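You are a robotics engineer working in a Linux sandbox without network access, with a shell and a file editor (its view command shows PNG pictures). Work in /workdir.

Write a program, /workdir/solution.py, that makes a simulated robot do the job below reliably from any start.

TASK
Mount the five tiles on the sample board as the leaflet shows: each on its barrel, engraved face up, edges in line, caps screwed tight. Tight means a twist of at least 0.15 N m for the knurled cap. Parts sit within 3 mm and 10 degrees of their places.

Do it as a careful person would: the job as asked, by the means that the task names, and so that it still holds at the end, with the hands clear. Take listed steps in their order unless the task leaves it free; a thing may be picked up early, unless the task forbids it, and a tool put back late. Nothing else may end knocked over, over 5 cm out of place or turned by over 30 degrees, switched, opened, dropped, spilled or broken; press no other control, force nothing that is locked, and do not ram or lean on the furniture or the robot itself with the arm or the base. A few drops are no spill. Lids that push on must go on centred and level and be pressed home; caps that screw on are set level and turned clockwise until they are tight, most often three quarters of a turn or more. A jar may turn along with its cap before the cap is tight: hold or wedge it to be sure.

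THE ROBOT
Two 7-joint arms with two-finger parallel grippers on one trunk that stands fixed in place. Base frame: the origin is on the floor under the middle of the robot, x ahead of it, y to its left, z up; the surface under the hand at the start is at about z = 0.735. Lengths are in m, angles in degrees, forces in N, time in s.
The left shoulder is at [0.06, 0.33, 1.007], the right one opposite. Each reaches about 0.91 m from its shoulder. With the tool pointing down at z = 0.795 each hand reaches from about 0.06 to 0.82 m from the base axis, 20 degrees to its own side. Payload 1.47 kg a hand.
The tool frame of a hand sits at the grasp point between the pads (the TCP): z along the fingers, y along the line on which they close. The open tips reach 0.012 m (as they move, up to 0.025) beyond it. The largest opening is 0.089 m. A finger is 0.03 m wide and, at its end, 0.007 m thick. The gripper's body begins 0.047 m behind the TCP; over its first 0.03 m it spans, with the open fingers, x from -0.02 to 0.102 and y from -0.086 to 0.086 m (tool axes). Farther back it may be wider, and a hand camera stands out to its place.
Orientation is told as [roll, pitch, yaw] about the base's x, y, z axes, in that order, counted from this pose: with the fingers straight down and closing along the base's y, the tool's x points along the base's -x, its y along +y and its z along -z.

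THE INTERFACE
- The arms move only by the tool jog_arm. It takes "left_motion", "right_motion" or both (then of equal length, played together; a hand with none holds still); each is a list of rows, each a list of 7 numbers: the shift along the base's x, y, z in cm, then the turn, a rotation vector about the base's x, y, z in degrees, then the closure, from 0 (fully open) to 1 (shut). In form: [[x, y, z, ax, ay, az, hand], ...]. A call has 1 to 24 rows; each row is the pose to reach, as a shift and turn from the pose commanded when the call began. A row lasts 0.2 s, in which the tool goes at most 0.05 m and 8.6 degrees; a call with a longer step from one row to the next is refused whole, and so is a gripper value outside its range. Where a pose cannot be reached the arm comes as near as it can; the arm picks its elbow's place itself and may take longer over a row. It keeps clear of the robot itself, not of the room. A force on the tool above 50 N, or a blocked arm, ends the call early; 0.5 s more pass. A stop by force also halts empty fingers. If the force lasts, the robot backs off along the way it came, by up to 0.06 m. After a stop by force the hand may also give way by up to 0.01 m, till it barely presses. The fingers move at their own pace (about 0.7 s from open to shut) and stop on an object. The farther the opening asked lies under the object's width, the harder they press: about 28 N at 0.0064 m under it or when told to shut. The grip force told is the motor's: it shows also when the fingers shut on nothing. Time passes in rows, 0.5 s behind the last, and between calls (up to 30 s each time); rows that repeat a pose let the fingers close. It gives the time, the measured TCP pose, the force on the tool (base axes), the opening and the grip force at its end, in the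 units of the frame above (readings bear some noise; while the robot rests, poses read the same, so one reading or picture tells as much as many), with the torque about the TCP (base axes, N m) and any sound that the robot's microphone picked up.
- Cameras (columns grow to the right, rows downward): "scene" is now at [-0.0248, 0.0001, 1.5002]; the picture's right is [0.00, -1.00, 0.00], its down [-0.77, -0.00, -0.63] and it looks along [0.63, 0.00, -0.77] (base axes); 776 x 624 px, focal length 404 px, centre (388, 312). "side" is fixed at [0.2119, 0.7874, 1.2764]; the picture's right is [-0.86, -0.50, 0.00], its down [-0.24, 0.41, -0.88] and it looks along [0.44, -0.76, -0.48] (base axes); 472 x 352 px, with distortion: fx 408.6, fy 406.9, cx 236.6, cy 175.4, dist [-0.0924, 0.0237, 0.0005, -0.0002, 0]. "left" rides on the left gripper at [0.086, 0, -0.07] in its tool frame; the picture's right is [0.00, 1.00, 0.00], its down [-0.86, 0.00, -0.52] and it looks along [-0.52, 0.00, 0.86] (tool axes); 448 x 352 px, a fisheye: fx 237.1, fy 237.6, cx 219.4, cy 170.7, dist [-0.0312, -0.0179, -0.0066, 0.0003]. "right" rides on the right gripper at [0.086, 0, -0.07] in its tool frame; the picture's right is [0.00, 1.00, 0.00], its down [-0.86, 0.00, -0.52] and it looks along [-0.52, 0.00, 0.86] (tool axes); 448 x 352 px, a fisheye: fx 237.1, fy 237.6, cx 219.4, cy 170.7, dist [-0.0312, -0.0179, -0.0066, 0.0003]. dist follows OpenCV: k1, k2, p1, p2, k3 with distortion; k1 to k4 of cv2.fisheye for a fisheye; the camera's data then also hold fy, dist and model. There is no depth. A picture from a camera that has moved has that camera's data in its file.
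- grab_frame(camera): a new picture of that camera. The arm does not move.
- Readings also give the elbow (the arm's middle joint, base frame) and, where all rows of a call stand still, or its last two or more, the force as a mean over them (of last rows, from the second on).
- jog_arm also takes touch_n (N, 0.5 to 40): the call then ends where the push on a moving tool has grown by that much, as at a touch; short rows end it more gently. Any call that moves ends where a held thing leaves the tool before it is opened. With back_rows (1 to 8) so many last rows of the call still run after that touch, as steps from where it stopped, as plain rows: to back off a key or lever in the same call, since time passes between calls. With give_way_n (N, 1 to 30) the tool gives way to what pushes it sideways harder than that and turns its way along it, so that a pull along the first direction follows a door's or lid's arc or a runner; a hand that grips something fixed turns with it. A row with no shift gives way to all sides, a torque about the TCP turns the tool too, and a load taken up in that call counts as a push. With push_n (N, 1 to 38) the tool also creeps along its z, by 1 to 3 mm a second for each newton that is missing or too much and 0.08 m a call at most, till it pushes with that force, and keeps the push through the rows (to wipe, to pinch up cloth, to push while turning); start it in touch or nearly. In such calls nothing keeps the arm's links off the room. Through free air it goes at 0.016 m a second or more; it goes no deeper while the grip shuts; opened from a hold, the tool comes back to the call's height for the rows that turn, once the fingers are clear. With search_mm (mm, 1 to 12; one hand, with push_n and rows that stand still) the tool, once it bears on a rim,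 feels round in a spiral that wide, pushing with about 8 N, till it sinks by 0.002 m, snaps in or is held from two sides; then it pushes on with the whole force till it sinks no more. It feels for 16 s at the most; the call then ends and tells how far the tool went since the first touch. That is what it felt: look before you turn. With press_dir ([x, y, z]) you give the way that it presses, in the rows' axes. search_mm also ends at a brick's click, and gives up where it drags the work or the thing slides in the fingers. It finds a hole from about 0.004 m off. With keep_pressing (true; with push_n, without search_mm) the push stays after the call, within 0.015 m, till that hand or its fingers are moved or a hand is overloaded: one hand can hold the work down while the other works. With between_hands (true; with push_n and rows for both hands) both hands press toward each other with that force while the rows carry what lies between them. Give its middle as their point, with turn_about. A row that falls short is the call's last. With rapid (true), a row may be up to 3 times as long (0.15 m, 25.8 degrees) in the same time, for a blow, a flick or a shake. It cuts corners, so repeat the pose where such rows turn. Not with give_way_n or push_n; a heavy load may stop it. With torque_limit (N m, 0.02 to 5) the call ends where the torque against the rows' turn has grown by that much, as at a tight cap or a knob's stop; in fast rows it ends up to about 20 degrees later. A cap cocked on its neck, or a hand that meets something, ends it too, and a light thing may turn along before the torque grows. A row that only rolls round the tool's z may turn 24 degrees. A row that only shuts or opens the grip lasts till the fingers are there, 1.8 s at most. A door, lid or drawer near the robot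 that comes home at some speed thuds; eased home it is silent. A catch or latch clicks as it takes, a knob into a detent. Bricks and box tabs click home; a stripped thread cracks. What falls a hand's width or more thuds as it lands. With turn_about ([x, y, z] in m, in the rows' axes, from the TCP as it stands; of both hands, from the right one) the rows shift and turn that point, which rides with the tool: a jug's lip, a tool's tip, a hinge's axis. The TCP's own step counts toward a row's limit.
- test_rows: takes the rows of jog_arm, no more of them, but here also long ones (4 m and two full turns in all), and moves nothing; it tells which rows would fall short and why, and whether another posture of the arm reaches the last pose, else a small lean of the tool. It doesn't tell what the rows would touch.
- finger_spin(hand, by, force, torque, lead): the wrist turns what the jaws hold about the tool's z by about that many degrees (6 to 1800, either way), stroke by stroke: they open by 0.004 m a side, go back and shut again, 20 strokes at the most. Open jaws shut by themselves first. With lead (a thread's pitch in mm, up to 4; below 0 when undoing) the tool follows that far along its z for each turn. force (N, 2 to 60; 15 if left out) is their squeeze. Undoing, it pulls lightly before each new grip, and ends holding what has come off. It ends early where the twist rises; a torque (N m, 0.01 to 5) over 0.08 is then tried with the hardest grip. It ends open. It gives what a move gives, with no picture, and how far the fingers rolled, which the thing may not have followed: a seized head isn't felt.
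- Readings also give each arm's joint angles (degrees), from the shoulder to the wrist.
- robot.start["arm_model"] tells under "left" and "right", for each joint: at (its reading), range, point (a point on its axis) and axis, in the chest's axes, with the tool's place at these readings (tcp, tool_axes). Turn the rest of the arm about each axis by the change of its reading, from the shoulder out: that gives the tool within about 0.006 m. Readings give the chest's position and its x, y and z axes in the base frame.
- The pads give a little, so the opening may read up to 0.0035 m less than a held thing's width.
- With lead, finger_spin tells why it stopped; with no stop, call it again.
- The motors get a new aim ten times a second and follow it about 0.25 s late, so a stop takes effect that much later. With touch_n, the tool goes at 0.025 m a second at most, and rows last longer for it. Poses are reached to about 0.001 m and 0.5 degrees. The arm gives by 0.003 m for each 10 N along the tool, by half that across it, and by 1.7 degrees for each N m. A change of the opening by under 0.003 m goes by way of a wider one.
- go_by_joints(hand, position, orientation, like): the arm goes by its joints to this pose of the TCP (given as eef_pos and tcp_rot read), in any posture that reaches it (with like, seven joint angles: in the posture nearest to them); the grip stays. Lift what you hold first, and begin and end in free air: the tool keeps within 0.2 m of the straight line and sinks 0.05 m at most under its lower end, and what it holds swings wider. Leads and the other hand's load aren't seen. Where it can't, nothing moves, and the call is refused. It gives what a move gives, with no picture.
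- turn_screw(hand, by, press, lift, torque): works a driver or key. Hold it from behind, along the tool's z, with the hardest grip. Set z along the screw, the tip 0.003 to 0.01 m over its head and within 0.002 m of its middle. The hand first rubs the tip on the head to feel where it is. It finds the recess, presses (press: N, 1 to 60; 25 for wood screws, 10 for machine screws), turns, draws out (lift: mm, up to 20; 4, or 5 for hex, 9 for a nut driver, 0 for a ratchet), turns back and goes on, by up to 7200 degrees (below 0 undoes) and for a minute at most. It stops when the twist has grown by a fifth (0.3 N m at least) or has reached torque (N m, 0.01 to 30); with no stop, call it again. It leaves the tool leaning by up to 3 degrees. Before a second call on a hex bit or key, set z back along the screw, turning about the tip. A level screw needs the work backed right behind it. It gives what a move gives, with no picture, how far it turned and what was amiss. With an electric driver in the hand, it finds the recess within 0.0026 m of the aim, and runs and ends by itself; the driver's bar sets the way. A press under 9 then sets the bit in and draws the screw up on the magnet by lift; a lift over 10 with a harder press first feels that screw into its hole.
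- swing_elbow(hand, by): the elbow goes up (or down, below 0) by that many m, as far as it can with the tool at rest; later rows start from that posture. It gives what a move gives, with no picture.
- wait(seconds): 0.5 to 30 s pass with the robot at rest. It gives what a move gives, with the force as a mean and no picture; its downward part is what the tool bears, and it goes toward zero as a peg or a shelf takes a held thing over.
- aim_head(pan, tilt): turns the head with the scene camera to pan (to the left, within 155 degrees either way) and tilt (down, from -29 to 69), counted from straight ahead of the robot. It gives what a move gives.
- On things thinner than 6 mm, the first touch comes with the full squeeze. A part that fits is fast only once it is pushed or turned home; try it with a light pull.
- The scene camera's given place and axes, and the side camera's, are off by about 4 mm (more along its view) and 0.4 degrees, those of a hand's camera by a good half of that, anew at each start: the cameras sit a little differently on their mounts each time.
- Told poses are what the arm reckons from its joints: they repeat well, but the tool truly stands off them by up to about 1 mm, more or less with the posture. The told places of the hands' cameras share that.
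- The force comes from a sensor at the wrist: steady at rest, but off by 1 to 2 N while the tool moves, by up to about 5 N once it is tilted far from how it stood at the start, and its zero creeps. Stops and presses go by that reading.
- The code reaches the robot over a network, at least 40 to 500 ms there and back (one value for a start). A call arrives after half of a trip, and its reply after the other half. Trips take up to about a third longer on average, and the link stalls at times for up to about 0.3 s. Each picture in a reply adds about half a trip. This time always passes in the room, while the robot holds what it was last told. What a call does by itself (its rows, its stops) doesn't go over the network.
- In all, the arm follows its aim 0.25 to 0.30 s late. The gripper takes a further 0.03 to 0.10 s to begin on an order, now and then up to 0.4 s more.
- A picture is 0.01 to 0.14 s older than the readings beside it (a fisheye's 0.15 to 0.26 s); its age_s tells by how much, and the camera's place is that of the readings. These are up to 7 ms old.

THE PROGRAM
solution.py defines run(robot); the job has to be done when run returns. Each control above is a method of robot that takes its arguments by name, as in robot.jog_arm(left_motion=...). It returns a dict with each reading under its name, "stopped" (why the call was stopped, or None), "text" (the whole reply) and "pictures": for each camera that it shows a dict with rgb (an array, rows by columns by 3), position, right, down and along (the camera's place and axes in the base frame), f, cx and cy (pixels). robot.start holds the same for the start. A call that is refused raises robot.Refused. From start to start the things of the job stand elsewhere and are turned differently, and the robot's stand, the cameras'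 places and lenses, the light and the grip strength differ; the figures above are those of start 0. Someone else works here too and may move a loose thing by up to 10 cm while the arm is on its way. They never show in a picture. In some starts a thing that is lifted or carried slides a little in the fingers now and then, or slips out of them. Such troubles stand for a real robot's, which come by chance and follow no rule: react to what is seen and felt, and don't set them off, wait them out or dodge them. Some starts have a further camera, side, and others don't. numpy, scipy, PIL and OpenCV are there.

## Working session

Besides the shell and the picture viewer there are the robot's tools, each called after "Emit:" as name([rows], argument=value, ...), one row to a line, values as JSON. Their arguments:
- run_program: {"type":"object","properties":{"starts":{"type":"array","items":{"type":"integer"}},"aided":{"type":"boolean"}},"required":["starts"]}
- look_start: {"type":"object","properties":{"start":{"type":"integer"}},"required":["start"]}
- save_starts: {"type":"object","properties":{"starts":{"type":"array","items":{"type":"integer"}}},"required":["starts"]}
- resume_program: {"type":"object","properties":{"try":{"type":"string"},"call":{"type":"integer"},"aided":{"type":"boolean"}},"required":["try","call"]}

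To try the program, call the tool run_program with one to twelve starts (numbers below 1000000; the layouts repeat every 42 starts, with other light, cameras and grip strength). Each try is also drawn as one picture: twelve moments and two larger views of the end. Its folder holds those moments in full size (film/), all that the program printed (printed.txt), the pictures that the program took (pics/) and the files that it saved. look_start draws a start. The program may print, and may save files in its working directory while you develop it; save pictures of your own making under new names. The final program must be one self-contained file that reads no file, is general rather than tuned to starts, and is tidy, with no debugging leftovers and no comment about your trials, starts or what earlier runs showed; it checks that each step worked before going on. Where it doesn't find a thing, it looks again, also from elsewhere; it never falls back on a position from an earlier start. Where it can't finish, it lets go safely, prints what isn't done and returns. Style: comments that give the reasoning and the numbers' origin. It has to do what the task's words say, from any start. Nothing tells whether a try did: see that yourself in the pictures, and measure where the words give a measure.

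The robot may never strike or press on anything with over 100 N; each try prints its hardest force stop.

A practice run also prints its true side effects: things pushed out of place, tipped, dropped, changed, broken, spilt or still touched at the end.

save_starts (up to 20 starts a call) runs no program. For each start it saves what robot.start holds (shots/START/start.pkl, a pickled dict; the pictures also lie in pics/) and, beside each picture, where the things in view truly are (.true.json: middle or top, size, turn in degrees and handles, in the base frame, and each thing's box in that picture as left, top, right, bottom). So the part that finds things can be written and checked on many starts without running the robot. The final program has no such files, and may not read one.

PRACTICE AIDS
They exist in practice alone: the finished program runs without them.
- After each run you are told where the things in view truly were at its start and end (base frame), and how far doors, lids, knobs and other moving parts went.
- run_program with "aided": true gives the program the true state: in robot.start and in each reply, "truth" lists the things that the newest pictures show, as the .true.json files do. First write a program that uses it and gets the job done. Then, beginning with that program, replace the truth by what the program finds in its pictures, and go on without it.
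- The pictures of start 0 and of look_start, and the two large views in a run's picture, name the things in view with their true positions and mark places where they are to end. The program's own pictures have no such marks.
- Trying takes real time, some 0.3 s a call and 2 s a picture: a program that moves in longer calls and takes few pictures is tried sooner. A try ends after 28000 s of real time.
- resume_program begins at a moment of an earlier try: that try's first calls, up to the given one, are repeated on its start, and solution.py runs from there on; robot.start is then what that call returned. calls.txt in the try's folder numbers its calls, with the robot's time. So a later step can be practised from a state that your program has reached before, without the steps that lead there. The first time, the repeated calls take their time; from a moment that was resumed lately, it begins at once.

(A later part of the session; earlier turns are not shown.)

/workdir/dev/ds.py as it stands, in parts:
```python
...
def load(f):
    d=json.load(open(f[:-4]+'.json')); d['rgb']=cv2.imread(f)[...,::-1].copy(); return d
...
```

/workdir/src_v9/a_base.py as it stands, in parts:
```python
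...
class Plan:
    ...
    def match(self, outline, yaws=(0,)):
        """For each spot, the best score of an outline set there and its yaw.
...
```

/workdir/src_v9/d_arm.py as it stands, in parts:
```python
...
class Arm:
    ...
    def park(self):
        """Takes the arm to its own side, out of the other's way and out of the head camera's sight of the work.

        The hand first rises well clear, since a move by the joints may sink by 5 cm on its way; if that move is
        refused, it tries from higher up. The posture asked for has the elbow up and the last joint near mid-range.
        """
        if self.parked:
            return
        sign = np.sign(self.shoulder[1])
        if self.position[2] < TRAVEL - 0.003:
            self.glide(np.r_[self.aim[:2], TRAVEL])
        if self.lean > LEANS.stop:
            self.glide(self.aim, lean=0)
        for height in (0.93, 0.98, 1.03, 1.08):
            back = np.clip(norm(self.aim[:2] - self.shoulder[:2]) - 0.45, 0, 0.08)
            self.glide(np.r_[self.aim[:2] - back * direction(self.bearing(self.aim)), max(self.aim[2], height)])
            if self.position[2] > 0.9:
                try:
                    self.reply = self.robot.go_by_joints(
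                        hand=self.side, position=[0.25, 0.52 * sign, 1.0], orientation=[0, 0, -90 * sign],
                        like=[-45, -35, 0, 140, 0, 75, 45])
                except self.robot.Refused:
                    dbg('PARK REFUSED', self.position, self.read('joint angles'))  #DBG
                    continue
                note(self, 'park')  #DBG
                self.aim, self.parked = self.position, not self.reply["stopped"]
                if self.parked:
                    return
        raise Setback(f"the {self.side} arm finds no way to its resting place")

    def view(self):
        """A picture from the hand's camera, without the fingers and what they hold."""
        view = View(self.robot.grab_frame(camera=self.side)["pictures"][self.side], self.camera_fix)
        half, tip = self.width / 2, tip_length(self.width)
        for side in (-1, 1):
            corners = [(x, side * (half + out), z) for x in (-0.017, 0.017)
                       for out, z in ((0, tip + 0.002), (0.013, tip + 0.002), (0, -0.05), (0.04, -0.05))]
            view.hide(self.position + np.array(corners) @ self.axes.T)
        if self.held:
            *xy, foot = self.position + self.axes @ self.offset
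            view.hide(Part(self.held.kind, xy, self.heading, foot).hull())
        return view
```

```bash
cd /workdir; cat > dev/z3.py <<'EOF'
import sys,json,glob,numpy as np,re
run=sys.argv[1]; C=[l.split() for l in open(f'/workdir/runs/{run}/calls.txt')]
P={int(re.match(r'(\d+)',f.split('/')[-1])[1]):f for f in glob.glob(f'/workdir/runs/{run}/pics/*.json')}
for i,c in enumerate(C):
    n=int(c[0])
    if c[3]=='grab_frame' and P.get(n,'').endswith('scene.json') and i>10:
        print('--- scene at call',n,c[1])
        for d in C[max(i-13,0):i]:
            m=int(d[0]); print('   ',*d,np.round(json.load(open(P[m]))['position'],3) if m in P else '',end=';')
        print()
EOF
python3 dev/z3.py 030_start290 | sed 's/jog_arm/J/g; s/grab_frame/PIC/g; s/go_by_joints/PARK/g; s/  */ /g' | head -8; echo; python3 dev/z3.py 030_start281 | sed 's/jog_arm/J/g; s/grab_frame/PIC/g; s/go_by_joints/PARK/g; s/  */ /g' | head -10
```

```text
--- scene at call 46 91.3
 33 65.2 s J [0.538 0.195 0.934]; 34 66.8 s J ; 35 70.1 s PARK [0.585 0.148 0.906]; 36 70.5 s PIC ; 37 75.7 s J ; 38 76.1 s PIC ; 39 79.7 s J ; 40 80.1 s PIC ; 41 83.7 s J ; 42 84.1 s PIC ; 43 88.4 s J ; 44 88.8 s PIC ; 45 90.8 s J ;
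--- scene at call 120 225.8
 107 202.3 s J ; 108 202.7 s PIC ; 109 206.0 s J ; 110 209.5 s J ; 111 211.1 s J ; 112 212.8 s J ; 113 214.3 s J [0.638 0.16 0.934]; 114 216.1 s J ; 115 217.5 s J ; 116 220.8 s J ; 117 222.2 s J ; 118 223.5 s J ; 119 225.4 s J ;
```

```bash
cd /workdir; cmp solution.py final_v9.py && echo same; wc -l solution.py; ls runs | tail -15
```

```text
same
2049 solution.py
029_start354
029_start355
029_start356
030_start275
030_start277
030_start279
030_start281
030_start283
030_start285
030_start287
030_start289
030_start290
030_start291
030_start40
030_start41
```

```bash
cd /workdir; cat src/g_job.py
```

```text
# ======== The job ========

STEPS = ([("short barrel", stud) for stud in FRONT] + [("tall barrel", stud) for stud in BACK]
         + [(stud, stud) for stud in TILES] + [("cap", stud) for stud in TILES])

# The manners of looking for a stray. A thorough look also tries tiles that lean on a stud; a lenient one also takes a
# weak match. Both risk a false find, so they come last, each from another swing, as a part may hide behind another.
USUAL, THOROUGH, LENIENT = range(3)
CLOSER_LOOKS = ((80, THOROUGH), (-80, THOROUGH), (0, THOROUGH), (40, LENIENT), (-40, LENIENT), (0, LENIENT))


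class Missing(Exception):
    """A part is nowhere to be found within reach."""


def count_near(places, xy):
    """How many of the places lie within a barrel's radius of a point, or of each of many."""
    return sum(norm(xy - place) < 0.012 for place in places)


class Job:
    """Works through the steps. One arm works at a time while the other is parked, so they cannot meet."""

    def __init__(self, robot):
        self.robot = robot
        self.arms = [Arm(robot, "right"), Arm(robot, "left")]
        self.bench = Bench()
        self.screwings = {stud: Screwing(self.bench, stud) for stud in STUDS}
        self.stale = True               # the board has to be found anew
        self.slip = None                # a slip that has not been cleared up yet
        self.missed = []                # places where a grip has failed
        self.doubted = []               # places where a close look has not shown the listed part
        self.checked = set()            # steps whose result has been seen
        self.bared = False              # the back tiles have been taken off once, in search of a cap
        self.cap_top = np.array([1.0, 0, 0])    # the way that a lying cap's closed end is taken to look

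    # ---- Moving about

    def nearest_arm(self, point):
        return min(self.arms, key=lambda arm: norm(point[:2] - arm.shoulder[:2]))

    def travel(self, arm, position, heading, lean):
        """Goes over the table at a safe height, by a way nearer to the robot if the leaflet is in the straight one.

        It ends with a row at rest, since a hand camera's picture is a quarter of a second older than its pose.
        """
        for other in self.arms:
            if other is not arm:
                other.park()
        arm.rise()
        hand, survey = hand_points(WIDEST), self.bench.survey
        if survey and any(survey.leaflet_gap(place + hand @ axes.T).min() < 0.005
                          for place, axes in arm.way(position, heading, lean)[:-1]):
            dbg('DETOUR')  #DBG
            for end, turn in ((arm.position, ()), (position, (heading, lean))):
                nearer = np.clip(norm(end[:2] - arm.shoulder[:2]) - 0.5, 0, 0.15)
                arm.go(end - at_height(nearer * direction(arm.bearing(end)), 0), *turn)
        arm.go(position, heading, lean, rest=1)

    # ---- Looking

    def take_stock(self):
        """Finds the board, the leaflet and the loose parts, with the arms out of the head camera's way."""
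        bench = self.bench
        for arm in self.arms:
            arm.park()
        for pan, tilt in ((None, None), (8, 52), (-5, 45), (20, 58)):
            if pan is not None:
                self.robot.aim_head(pan=pan, tilt=tilt)
            view = View(self.robot.grab_frame(camera="scene")["pictures"]["scene"])
            board = Survey(view).find_board()
            if board is not None:
                break
        else:
            raise Setback("the board is not to be seen")
        if bench.mounted:       # parts may hide the lettering, but the board has not been turned right round
            board[2] = bench.board[2] + wrap(board[2] - bench.board[2], 180)
        bench.board, self.stale = board, True
        for arm in [arm for arm in self.arms if not arm.camera_fix.any()] or [self.nearest_arm(board)]:
            self.measure_board(arm)
        # The board, now known well, shows how the head camera sits: off by about 4 mm, more along its view, and by
        # 0.4 degrees (0.007 rad).
        Fit([view], BOARD_OUTLINE, bench.board, BOARD_TOP, (0.025, 0.008, 0.004),
            (0, 0, 0, 0, 0, 0.004, 0.004, 0.008, 0.007, 0.007, 0.007), True)
        survey = Survey(view)
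        survey.map_room(bench.board)
        bench.survey, self.stale = survey, False
        bench.enter([part for part in survey.find_parts(bench.board) if self.nearest_arm(part.xy).gets_at(part)], 0.025)
        dbg('stock', bench.board, survey.leaflet, [(p.kind, p.xy) for p in bench.loose])  #DBG

    def board_view(self, view):
        """Masks the mounted tiles, which stand in front of the board's outline."""
        for part in self.bench.on_studs():
            if part.kind in TILES:
                view.hide(part.hull())
        return view

    def measure_board(self, arm):
        """Measures the board's pose, and how the hand's camera sits on its mount, from three swings.

        The camera's error turns with the hand and the board does not, so the fit can tell the two apart.
        """
        start = self.bench.board
        arm.set_opening(WIDEST)
        bearing = arm.bearing(start)
        distance = min(norm(start[:2] - arm.shoulder[:2]), 0.66)    # as far as an upright hand gets with these swings
        views = []
        for swing in (-80, 0, 80) if arm.side == "right" else (80, 0, -80):
            spot = arm.shoulder[:2] + distance * direction(bearing) - 0.04 * direction(bearing + swing)
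            self.travel(arm, at_height(spot, 0.88), bearing + swing, 0)
            views.append(self.board_view(arm.view()))
        for view in views:
            view.correct(np.zeros(6))
        # The head camera may be 2 cm off at this distance, so a match within 3 cm gives the fit its start.
        plans = [Plan(view, start[:2], 0.22, 0.002, BOARD_TOP) for view in views]
        score = sum(plan.match(BOARD_OUTLINE, start[2] + np.array([-1.5, 0, 1.5]))[0] for plan in plans)
        near = norm(plans[0].xy - start[:2]) < 0.03
        fit = Fit(views, BOARD_OUTLINE, [*plans[0].xy[near][score[near].argmax()], start[2]], BOARD_TOP,
                  (0.012, 0.005, 0.002), (0.02, 0.02, 5, 0.0002, 0, 0.003, 0.003, 0.005, 0.005, 0.005, 0.005), True)
        dbg('calib', arm.side, fit.pose, fit.fix * 1e3, fit.seen, fit.agree)  #DBG
        if fit.agree < 0.8 or fit.seen < 80:
            raise Setback("the board is not where the head camera showed it")
        arm.camera_fix = fit.fix
        reverse = not self.bench.mounted and sum(lettering_in_front(view, fit.pose) for view in views) < 0
        self.bench.board = fit.pose + (0, 0, 180 * reverse)

    def look_at_stud(self, arm, kind, stud, lean):
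        """Hovers by a stud and brings the board's pose up to date; returns the view and the turn to mount with.

        The board lies loose and may have shifted. Measured in the posture that mounts the part, its pose also takes
        up the arm's own error there. The hand hovers a little short, so that what it holds does not hide the stud.
        """
        bench = self.bench
        turn = bench.mounting_turn(arm, kind, stud, lean)
        heading, xy = bench.board[2] + turn, bench.stud(stud)
        spot = xy - 0.03 * direction(heading) - 0.02 * direction(arm.bearing(xy))
        self.travel(arm, at_height(spot, AIM), heading, lean)
        view = arm.view()
        fit = Fit([self.board_view(copy.deepcopy(view))], BOARD_OUTLINE, bench.board, BOARD_TOP, (0.008, 0.004, 0.002),
                  (0.004, 0.004, 2, 0.0002, 0.0005), True)
        dbg('track', (fit.pose - bench.board) * (1e3, 1e3, 1), 'raised', fit.raised * 1e3, fit.seen, fit.agree)  #DBG
        if fit.agree < 0.7 or fit.seen < 30:
            self.stale = True
            raise Setback("the board has moved")
        bench.board = fit.pose
        return view, turn

    def inspect(self, arm, part, leans=LEANS):
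        """Looks at a listed part from two places and ends over it; returns the part that truly stands there.

        The pictures are searched for 10 cm round, as far as somebody may have moved it.
        """
        bench = self.bench
        gap, heading, lean = bench.best_grip(arm, part, leans)
        if gap is None:
            bench.loose.remove(part)
            return None
        arm.set_opening(WIDTH[part.kind] + 0.012)
        over = part.xy + grip_offset(part.kind, heading, lean)[:2]
        views = []
        for xy, z in ((over - 0.04 * (direction(heading) + direction(arm.bearing(over))), AIM), (over, TRAVEL)):
            self.travel(arm, at_height(xy, z), heading, lean)
            views.append(arm.view())
        seen = bench.parts_in(views, part.xy, 0.10)
        rec('inspect', centre=part.xy, fix=arm.camera_fix, board=bench.board, seen=[(p.kind, p.xy, p.yaw, p.axis[2]) for p in seen], heading=heading, lean=lean)  #DBG
        found = min(seen, key=lambda p: norm(p.xy - part.xy), default=None)
        bench.loose.remove(part)
        if found and norm(found.xy - part.xy) < 0.028 and found.axis[2] > 0:
            found.sure = True
        else:
            found = None
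            bench.unclear.append(Part(None, part.xy))
            self.doubted.append(part.xy)
        bench.enter([p for p in seen if p.axis[2] > 0])
        dbg('look', part.kind, part.xy, '->', found and (found.kind, (found.xy - part.xy) * 1e3), [(p.kind, p.xy) for p in seen if p is not found])  #DBG
        return found

    # ---- Picking up and putting down

    def pick(self, arm, part, leans):
        """Picks up a standing part; returns the lean used, or None if the part has to be sought anew."""
        kind = part.kind
        for _ in range(4):
            # After two failures at one place, or with no room for the fingers, the part is moved to a better spot.
            if count_near(self.missed + self.doubted, part.xy) >= 2:
                self.rescue(kind, self.set_right(part))
                return None
            expected, part = part, self.inspect(arm, part, leans)
            if part is None or part.kind != kind:
                return None
            gap, heading, lean = self.bench.best_grip(arm, part, leans)
            if gap is None:
                return None
            # The last look has to be from about the pose that grips, so that little time and error come in between.
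            same_attitude = abs(wrap(heading - arm.heading)) < 45 and abs(lean - arm.lean) < 7
            if same_attitude and norm(part.xy - expected.xy) < 0.015:
                break
        tcp = at_height(part.xy, TABLE) + grip_offset(kind, heading, lean)
        dbg('pick', arm.side, kind, 'gap', gap, 'swing', wrap(heading - arm.bearing(part.xy)), 'lean', lean)  #DBG
        if gap < 0.001:
            self.rescue(kind, self.set_right(part))
            return None
        arm.go(tcp + 0.05 * UP, heading, lean)
        self.missed.append(part.xy)     # counts as a failure until the grip has been checked
        if arm.touch_down(tcp, 5) and arm.position[2] > tcp[2] + 0.002:
            raise Miss(f"the fingers met something beside the {label(kind)}")
        arm.take(part, WIDTH[kind])
        self.forget_failures(part.xy)
        self.bench.loose.remove(part)
        arm.rise()
        return lean

    def put_down(self, arm, goal, lean, swing=0, suits=lambda xy: True):
        """Sets the held part on a free spot of the table, toward a goal; returns the spot."""
        bench, part, axes = self.bench, arm.held, tool_axes(0, lean)
        lowest = TABLE - (hand_points(arm.width) @ axes[2]).min()       # where the hand itself would touch the table

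        def pose(xy):
            heading = arm.bearing(xy) + swing
            return at_height(xy - turned((axes @ arm.offset)[:2], heading), lowest), heading, lean

        def fits(xy):
            heading = arm.bearing(xy) + swing
            return (suits(xy) and all(arm.can_grip(part.kind, xy, heading, a) for a in (arm.grip_lean, lean))
                    and bench.clearance(*pose(xy), WIDTH[part.kind]) > 0.005 and bench.wrist_is_clear(*pose(xy)))

        for _ in range(2):
            xy = bench.free_spot(part, goal, fits)
            tcp, heading, _ = pose(xy)
            for a in dict.fromkeys((arm.grip_lean, lean)):      # a new lean is taken up only over the spot
                self.travel(arm, at_height(tcp[:2], TRAVEL), heading, a)
            arm.glide(tcp + 0.04 * UP, step=0.02)
            arm.touch_down(tcp - 0.001 * UP, 5, step=0.004)
            dbg('put down', part.kind, xy, 'lean', lean, 'above', (arm.position[2] - lowest) * 1e3, arm.read('joint angles'), (arm.reply['stopped'] or '')[30:70])  #DBG
            if arm.position[2] < lowest + max(HEIGHT[part.kind] - 0.002, 0.013):
                break
            bench.unclear.append(Part(None, xy))        # the touch came too early, so something is there
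        bench.loose.append(Part(part.kind, xy, heading))
        arm.let_go()
        arm.rise()
        return xy

    def fetch(self, kind, stud, takers, lean):
        """Ends with a part of this kind in one of the hands that can mount it at this lean; returns that arm.

        A part has to be gripped at the lean at which it is mounted, or it would not be level over the stud. One that
        cannot be is first brought to a spot where it can, if need be by the other arm.
        """
        bench, goal = self.bench, self.bench.stud(stud)
        searches = self.searches(kind)

        def in_reach(xy):
            """With 1 cm and half the angle between a tile's flats to spare."""
            return any(arm.can_grip(kind, xy + 0.01 * direction(arm.bearing(xy)), arm.bearing(xy) + 32, lean)
                       for arm in takers)

        for _ in range(150):        # more rounds than there are parts and searches
            options = []
            for part in bench.loose:
                if part.kind == kind or (kind not in TILES and part.kind not in TILES and not part.sure):
                    gaps = {arm: bench.best_grip(arm, part, [lean])[0] for arm in takers}
                    direct = [arm for arm, gap in gaps.items() if gap is not None and gap > 0.002]
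                    arm = min(direct, key=lambda a: a.parked) if direct else self.nearest_arm(part.xy)
                    # In order of weight: the kind is known, no second grip, no change of arms, a short way.
                    cost = 3 * (part.kind != kind) + (not direct) + 0.3 * arm.parked + norm(part.xy - goal)
                    options.append((cost, part, arm, bool(direct)))
            if not options:
                if not next(searches, False):
                    break
                continue
            _, part, arm, direct = min(options, key=lambda option: option[0])
            if part.kind != kind:
                self.inspect(arm, part)
                continue
            used = self.pick(arm, part, [lean] if direct else LEANS)
            if used is not None and direct:
                return arm
< truncated lines 280-437 >
...  stray = find_stray(views, kind, guesses, allowed, bench.bears, manner == LENIENT)
        if stray is None:
            return None
        beneath = [p.top for p in on_studs if p.distance(stray.xy) < 0 and p.foot < stray.foot + 0.003]
        stray.foot = max([stray.foot] + beneath)
        # The outline does not tell a part's ends apart. A barrel's are alike; for a cap the guess is tried, and
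        # corrected when the cap turns out to stand on its head.
        if kind not in TILES and abs(stray.axis[2]) < 0.85:
            toward = self.cap_top if kind == "cap" else np.r_[direction(heading), 0]
            stray.axis = stray.axis * np.copysign(1, stray.axis[:2] @ toward[:2])
            stray.yaw = azimuth(stray.axis)
        else:
            stray.axis = stray.axis * np.sign(stray.axis[2])
        return stray

    def forget_failures(self, xy):
        for places in (self.missed, self.doubted):
            places[:] = [place for place in places if not count_near([place], xy)]

    def drag_out(self, part):
        """Slides a part out from between its neighbours, with the shut fingertips pressed lightly on it.

        That also lays a tile flat that stands on its edge. A push of 3 N gives less drag than it takes to slide the
        board. Returns about where the part now is.
        """
        bench, arm = self.bench, self.nearest_arm(part.xy)
        self.missed.append(part.xy)
        way = bench.way_out(part)
        heading = arm.bearing(part.xy) + wrap(azimuth(way) - arm.bearing(part.xy), 180)
        tips = at_height(part.xy + part.radius / 4 * way / norm(way), part.foot)

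        def pose(lean):
            """A leaning hand bears on the part with the low corner of its tips."""
            return tips - tool_axes(heading, lean) @ (-0.015 * (lean > 0), 0, tip_length(0)), heading, lean

        lean = least_lean(lambda lean: bench.to_leaflet(*pose(lean), 0)
                          if arm.can_grip(part.kind, part.xy + way / 2, heading, lean) else -np.inf)
        if lean is None:
            raise Miss(f"the {label(part.kind)} lies out of reach")
        tcp = pose(lean)[0]
        arm.set_opening(0)
        self.travel(arm, at_height(tcp[:2], TRAVEL + 0.005), heading, lean)
        touched = arm.touch_down(tcp + 0.002 * UP, 2.5, step=0.004)
        dbg('DRAG', part.kind, part.xy, part.foot, part.axis, 'way', way, 'touched', touched, (arm.position[2] - tcp[2]) * 1e3)  #DBG
        tallest = HEIGHT[part.kind] * abs(part.axis[2]) + 2 * part.radius * norm(part.axis[:2])
        if arm.position[2] > tcp[2] + tallest + 0.006:
            raise Miss(f"the fingers met something above the {label(part.kind)}")
        if touched:
            arm.jog([[*(t * way), 0, 0, 0, 0] for t in np.linspace(0.1, 1, 10)], push_n=3, press_dir=[0, 0, -1])
            dbg('  dragged', (arm.position - tcp) * 1e3, arm.read('wrist_force'))  #DBG
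        arm.rise()
        return part.xy + way / 2

    def grasp(self, part):
        """Grips a part that lies anywhere in any attitude, another way after each failure; returns arm and lean."""
        grips, failures = self.bench.awkward_grips(self.arms, part), count_near(self.missed, part.xy)
        self.missed.append(part.xy)
        if not grips:
            raise Miss(f"the {label(part.kind)} lies out of reach")
        gap, arm, tcp, heading, lean, width = grips[failures // 2 % len(grips)]
        dbg('GRASP', arm.side, part.kind, part.xy, part.foot, part.axis, 'swing', wrap(heading - arm.bearing(part.xy)), 'lean', lean, 'width', width, 'gap', gap)  #DBG
        arm.set_opening(width + 0.014)
        self.travel(arm, at_height(tcp[:2], TRAVEL + 0.005), heading, lean)
        # A touch within a tile's thickness of the aim is what the part lies on, and the pads still reach the part.
        if arm.touch_down(tcp, 4):
            dbg('  touch above', (arm.position[2] - tcp[2]) * 1e3)  #DBG
            if arm.position[2] > tcp[2] + 0.008:
                raise Miss(f"the fingers met something beside the {label(part.kind)}")
            arm.go(arm.position + 0.0015 * UP)
        self.missed.append(part.xy)
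        arm.take(part, width)
        return arm, lean

    def set_right(self, stray):
        """Puts a stray on a free spot of the table, tipping it over if the grip allows that; returns the spot.

        A part that is hemmed in is dragged first. Fingers that have met something beside it are followed by a drag,
        and a drag that has not moved it by a grip.
        """
        bench, kind = self.bench, stray.kind
        bench.loose = [p for p in bench.loose if norm(p.xy - stray.xy) > 0.02]
        bench.unclear = [p for p in bench.unclear if norm(p.xy - stray.xy) > 0.02]
        hemmed_in = all(gap < 0.001 for gap, *_ in bench.awkward_grips(self.arms, stray))
        on_edge = kind in TILES and abs(stray.axis[2]) < 0.6
        if on_edge or (count_near(self.missed, stray.xy) + hemmed_in) % 2:
            return self.drag_out(stray)
        arm, lean = self.grasp(stray)
        if not arm.comes_free():        # it is wedged, or a mounted part has been mistaken for it
            arm.let_go()
            raise Miss(f"the {label(kind)} does not come free")
        self.forget_failures(stray.xy)
        axis = stray.axis @ arm.axes
        # A part that stays lying is put down pointing away from the shoulder, as the grip that tips it needs.
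        swing = np.clip(wrap(arm.heading - stray.yaw), -100, 100) if abs(stray.axis[2]) < 0.85 else 0
        tipping = TIPPING[kind in TILES]
        lean = tipping[1] if lean < 0 else lean
        arm.rise()

        def suits(xy):
            """Far enough out for a level hand, near enough for that grip, and with room to roll short of the edge."""
            return (norm(xy - arm.shoulder[:2]) > 0.42 and arm.can_grip(kind, xy, arm.bearing(xy), tipping[0])
                    and norm(xy - stray.xy) > 0.06 and bench.survey.at(bench.survey.to_edge, xy) > 0.08)

        try:
            xy = self.put_down(arm, stray.xy, lean, swing, suits)
        except NoRoom:      # up to this lean the wrist stays above the table
            xy = self.put_down(arm, stray.xy, min(lean, 68), swing, suits)
        self.cap_top = arm.axes @ axis
        if lean == tipping[1]:
            arm.park()      # which brings the elbow back up
        return xy

    # ---- Mounting

    def set_on(self, arm, stud, lean):
        """Lowers the held part onto its stud, and checks by the depth that the stud has entered."""
        bench, kind = self.bench, arm.held.kind
        tip, seat = tip_height(stud), seat_height(kind, stud)

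        def tcp(z):
            return at_height(bench.stud(stud), z) - tool_axes(heading, lean) @ arm.offset

        def underside():
            return (arm.position + arm.axes @ arm.offset)[2]

        for _ in range(3):
            view, turn = self.look_at_stud(arm, kind, stud, lean)
            # The part below is about to be covered, so it gets a last look.
            for below in [step for step in bench.mounted if step[1] == stud][-1:]:
                if abs(self.check_seated(view, *below)) > 5:
                    self.checked.discard(below)
                    raise Setback(f"the {stud} tile has turned out of line")
            # The way down starts high enough for a part that has slid down in the fingers by nearly its height.
            heading = bench.board[2] + turn
            arm.go(tcp(tip + max(HEIGHT[kind], 0.016)), heading, lean)
            if not arm.touch_down(tcp(tip + 0.004), 6):
                arm.touch_down(tcp(tip - 0.006), 6, step=0.0015)
            dbg('INSERT', kind, stud, 'sink', (tip - underside()) * 1e3, 'err', (arm.position - tcp(tip))[:2] * 1e3, arm.read('wrist_force'))  #DBG
            # A cap sinks 3.3 mm before its thread begins; the others slide on. A part that stays higher bears on the
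            # stud's tip, and the hand feels round for the bore.
            if underside() > tip - (0.0025 if kind == "cap" else 0.004):
                arm.jog([np.zeros(6)] * 3, push_n=5, search_mm=4, press_dir=[0, 0, -1])
                dbg('SEARCH sink', (tip - underside()) * 1e3, 'err', (arm.position - tcp(tip))[:2] * 1e3, 'relative', turned((arm.position - tcp(tip))[:2] * 1e3, -heading))  #DBG
            if kind != "cap" and underside() < tip - 0.003:
                for force in (3, 6):        # the second push gets past rubbing on the stud
                    if underside() > seat + 0.0015:
                        arm.touch_down(arm.position + (seat - 0.002 - underside()) * UP, force, step=0.004)
                dbg('SEAT', kind, stud, (underside() - seat) * 1e3)  #DBG
            if underside() < tip - (0.0025 if kind == "cap" else 0.008):
                bench.mounted.append((kind, stud))
                return
        # Either the part sits askew in the fingers or a stray lies in its way; a new grip and a search cure both.
        self.put_down(arm, bench.stud(stud), arm.grip_lean)
        self.look_closer(kind, [bench.stud(stud)])
        raise Setback(f"the {label(kind)} does not go onto its stud")

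    def check_seated(self, view, kind, stud):
        """Makes sure that a barrel's or tile's outline shows where it should sit; returns by how much a tile is turned.

        The outline is sought within the 3 mm that the task allows. Under 0.3 the match is mere chance, and under 0.4
        too weak to tell an angle.
        """
        part, prism = self.bench.seated(kind, stud), Prism(kind)
        offsets = np.mgrid[-3:3.1:0.75, -3:3.1:0.75, :1, :1, :1, -30:30:1.5 if kind in TILES else 60].reshape(6, -1).T
        poses = np.r_[part.xy, part.top - prism.half, 0, 0, part.yaw] + offsets * (1e-3, 1e-3, 0, 0, 0, 1)
        scores = prism.score([view], poses)
        dbg('SEEN', kind, stud, scores.max(), offsets[scores.argmax()])  #DBG
        if scores.max() < 0.3 and ("cap", stud) not in self.bench.mounted:
            self.bench.mounted.remove((kind, stud))
            raise Slip(kind, part.xy, part.xy)
        return offsets[scores.argmax(), 5] * (kind in TILES and scores.max() > 0.4)

    def turn_of(self, arm, kind, stud, lean):
        """Takes a look at a mounted barrel or tile; returns by how much a tile is turned."""
        return self.check_seated(self.look_at_stud(arm, kind, stud, lean)[0], kind, stud)

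    def straighten(self, stud, error):
        """Turns a tile on its stud back into line."""
        tile = self.bench.seated(stud, stud)
        tile.yaw += error
        arm, lean = self.grasp(tile)
        arm.held, heading = None, arm.heading - error
        arm.glide(at_height(tile.xy, tile.foot) - tool_axes(heading, lean) @ arm.offset, heading, lean, rest=1)
        arm.let_go()

    def approach_cap(self, arm, stud, lean):
        """Brings the open fingers round the cap on a stud, unless they hold it already; returns its Screwing."""
        screwing = self.screwings[stud]
        if not arm.held:
            arm.set_opening(WIDTH["cap"] + 0.012)
            self.look_at_stud(arm, "cap", stud, lean)
        holding = bool(arm.held)
        screwing.begin(arm, lean)
        if not holding:
            arm.go(np.r_[screwing.grip_place()[:2], TRAVEL])
            if arm.touch_down(screwing.grip_place(), 5):
                raise Setback("the fingers met something beside the cap")
        return screwing

    def mount(self, kind, stud):
        """Does one of the leaflet's steps, or what an earlier attempt has left of it, and looks at the result."""
        bench, screwing = self.bench, self.screwings[stud]
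        self.checked.discard((kind, stud))
        if self.stale or self.slip:
            self.take_stock()
        if self.slip:
            self.clear_up()
        takers, lean = bench.mounting_arms(self.arms, kind, stud)
        arm = min(takers, key=lambda arm: arm.parked)
        if (kind, stud) not in bench.mounted:
            arm = self.fetch(kind, stud, takers, lean)
            self.set_on(arm, stud, lean)
        if kind == "cap" and not screwing.tight:
            self.approach_cap(arm, stud, lean).tighten()
        if arm.closure == 1:
            arm.let_go()
        # A cap may drag its tile round as it gets tight. Half of the task's 10 degrees is let pass.
        error = self.turn_of(arm, stud if kind == "cap" else kind, stud, lean)
        if abs(error) > 5:
            if kind == "cap":
                self.approach_cap(arm, stud, lean).loosen()
                arm.let_go()
            self.straighten(stud, error)
            raise Setback(f"the {stud} tile had turned out of line")
        self.checked.add((kind, stud))

    # ---- Going on after setbacks

    def recover(self):
        """Leaves both hands empty and parked; what one of them holds is set on the table first."""
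        for arm in self.arms:
            if arm.parked:
                continue
            if not arm.held:
                arm.let_go()
            else:
                self.put_down(arm, arm.position[:2], arm.grip_lean)
            arm.park()

    def attempt(self, action, *arguments):
        """Tells whether an action went through; a setback is reported and a slip is kept in mind.

        A refused move, or a picture that cannot be evaluated, is a setback like any other.
        """
        try:
            action(*arguments)
        except (Setback, self.robot.Refused, ValueError, cv2.error) as why:
            dbg('SETBACK', why)  #DBG
            if not isinstance(why, Setback): import traceback; traceback.print_exc(file=__import__('sys').stdout)  #DBG
            print("Setback:", why)
            self.slip = why if isinstance(why, Slip) else self.slip
            return False
        return True

    def come_clear(self):
        return any(self.attempt(self.recover) for _ in range(4))

    def steps_left(self):
        return [step for step in STEPS if step not in self.bench.mounted or step not in self.checked]

    def work(self):
        """Always takes the first step that is not done. Its attempts suffice to bring a part out of any attitude."""
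        attempts = dict.fromkeys(STEPS, 15)
        while self.steps_left():
            step = self.steps_left()[0]
            dbg('STEP', step)  #DBG
            attempts[step] -= 1
            if not self.attempt(self.mount, *step) and not (attempts[step] > 0 and self.come_clear()):
                return


def run(robot):
    robot = Spy(robot)  #DBG
    job = Job(robot)
    hook(job)  #DBG
    try:
        job.work()
    except Exception as why:    # a part that is gone, or an unforeseen fault; either way the hands have to come clear
        print("Giving up:", why)
        import traceback; traceback.print_exc(file=__import__('sys').stdout)  #DBG
    job.come_clear()
    robot.grab_frame(camera="scene")  #DBG
    left = [label(kind) if kind in TILES else f"{kind} for the {stud} tile" for kind, stud in job.steps_left()]
    print("Not done: " + ", ".join(left) if left else "All done.")
    finish()  #DBG
```

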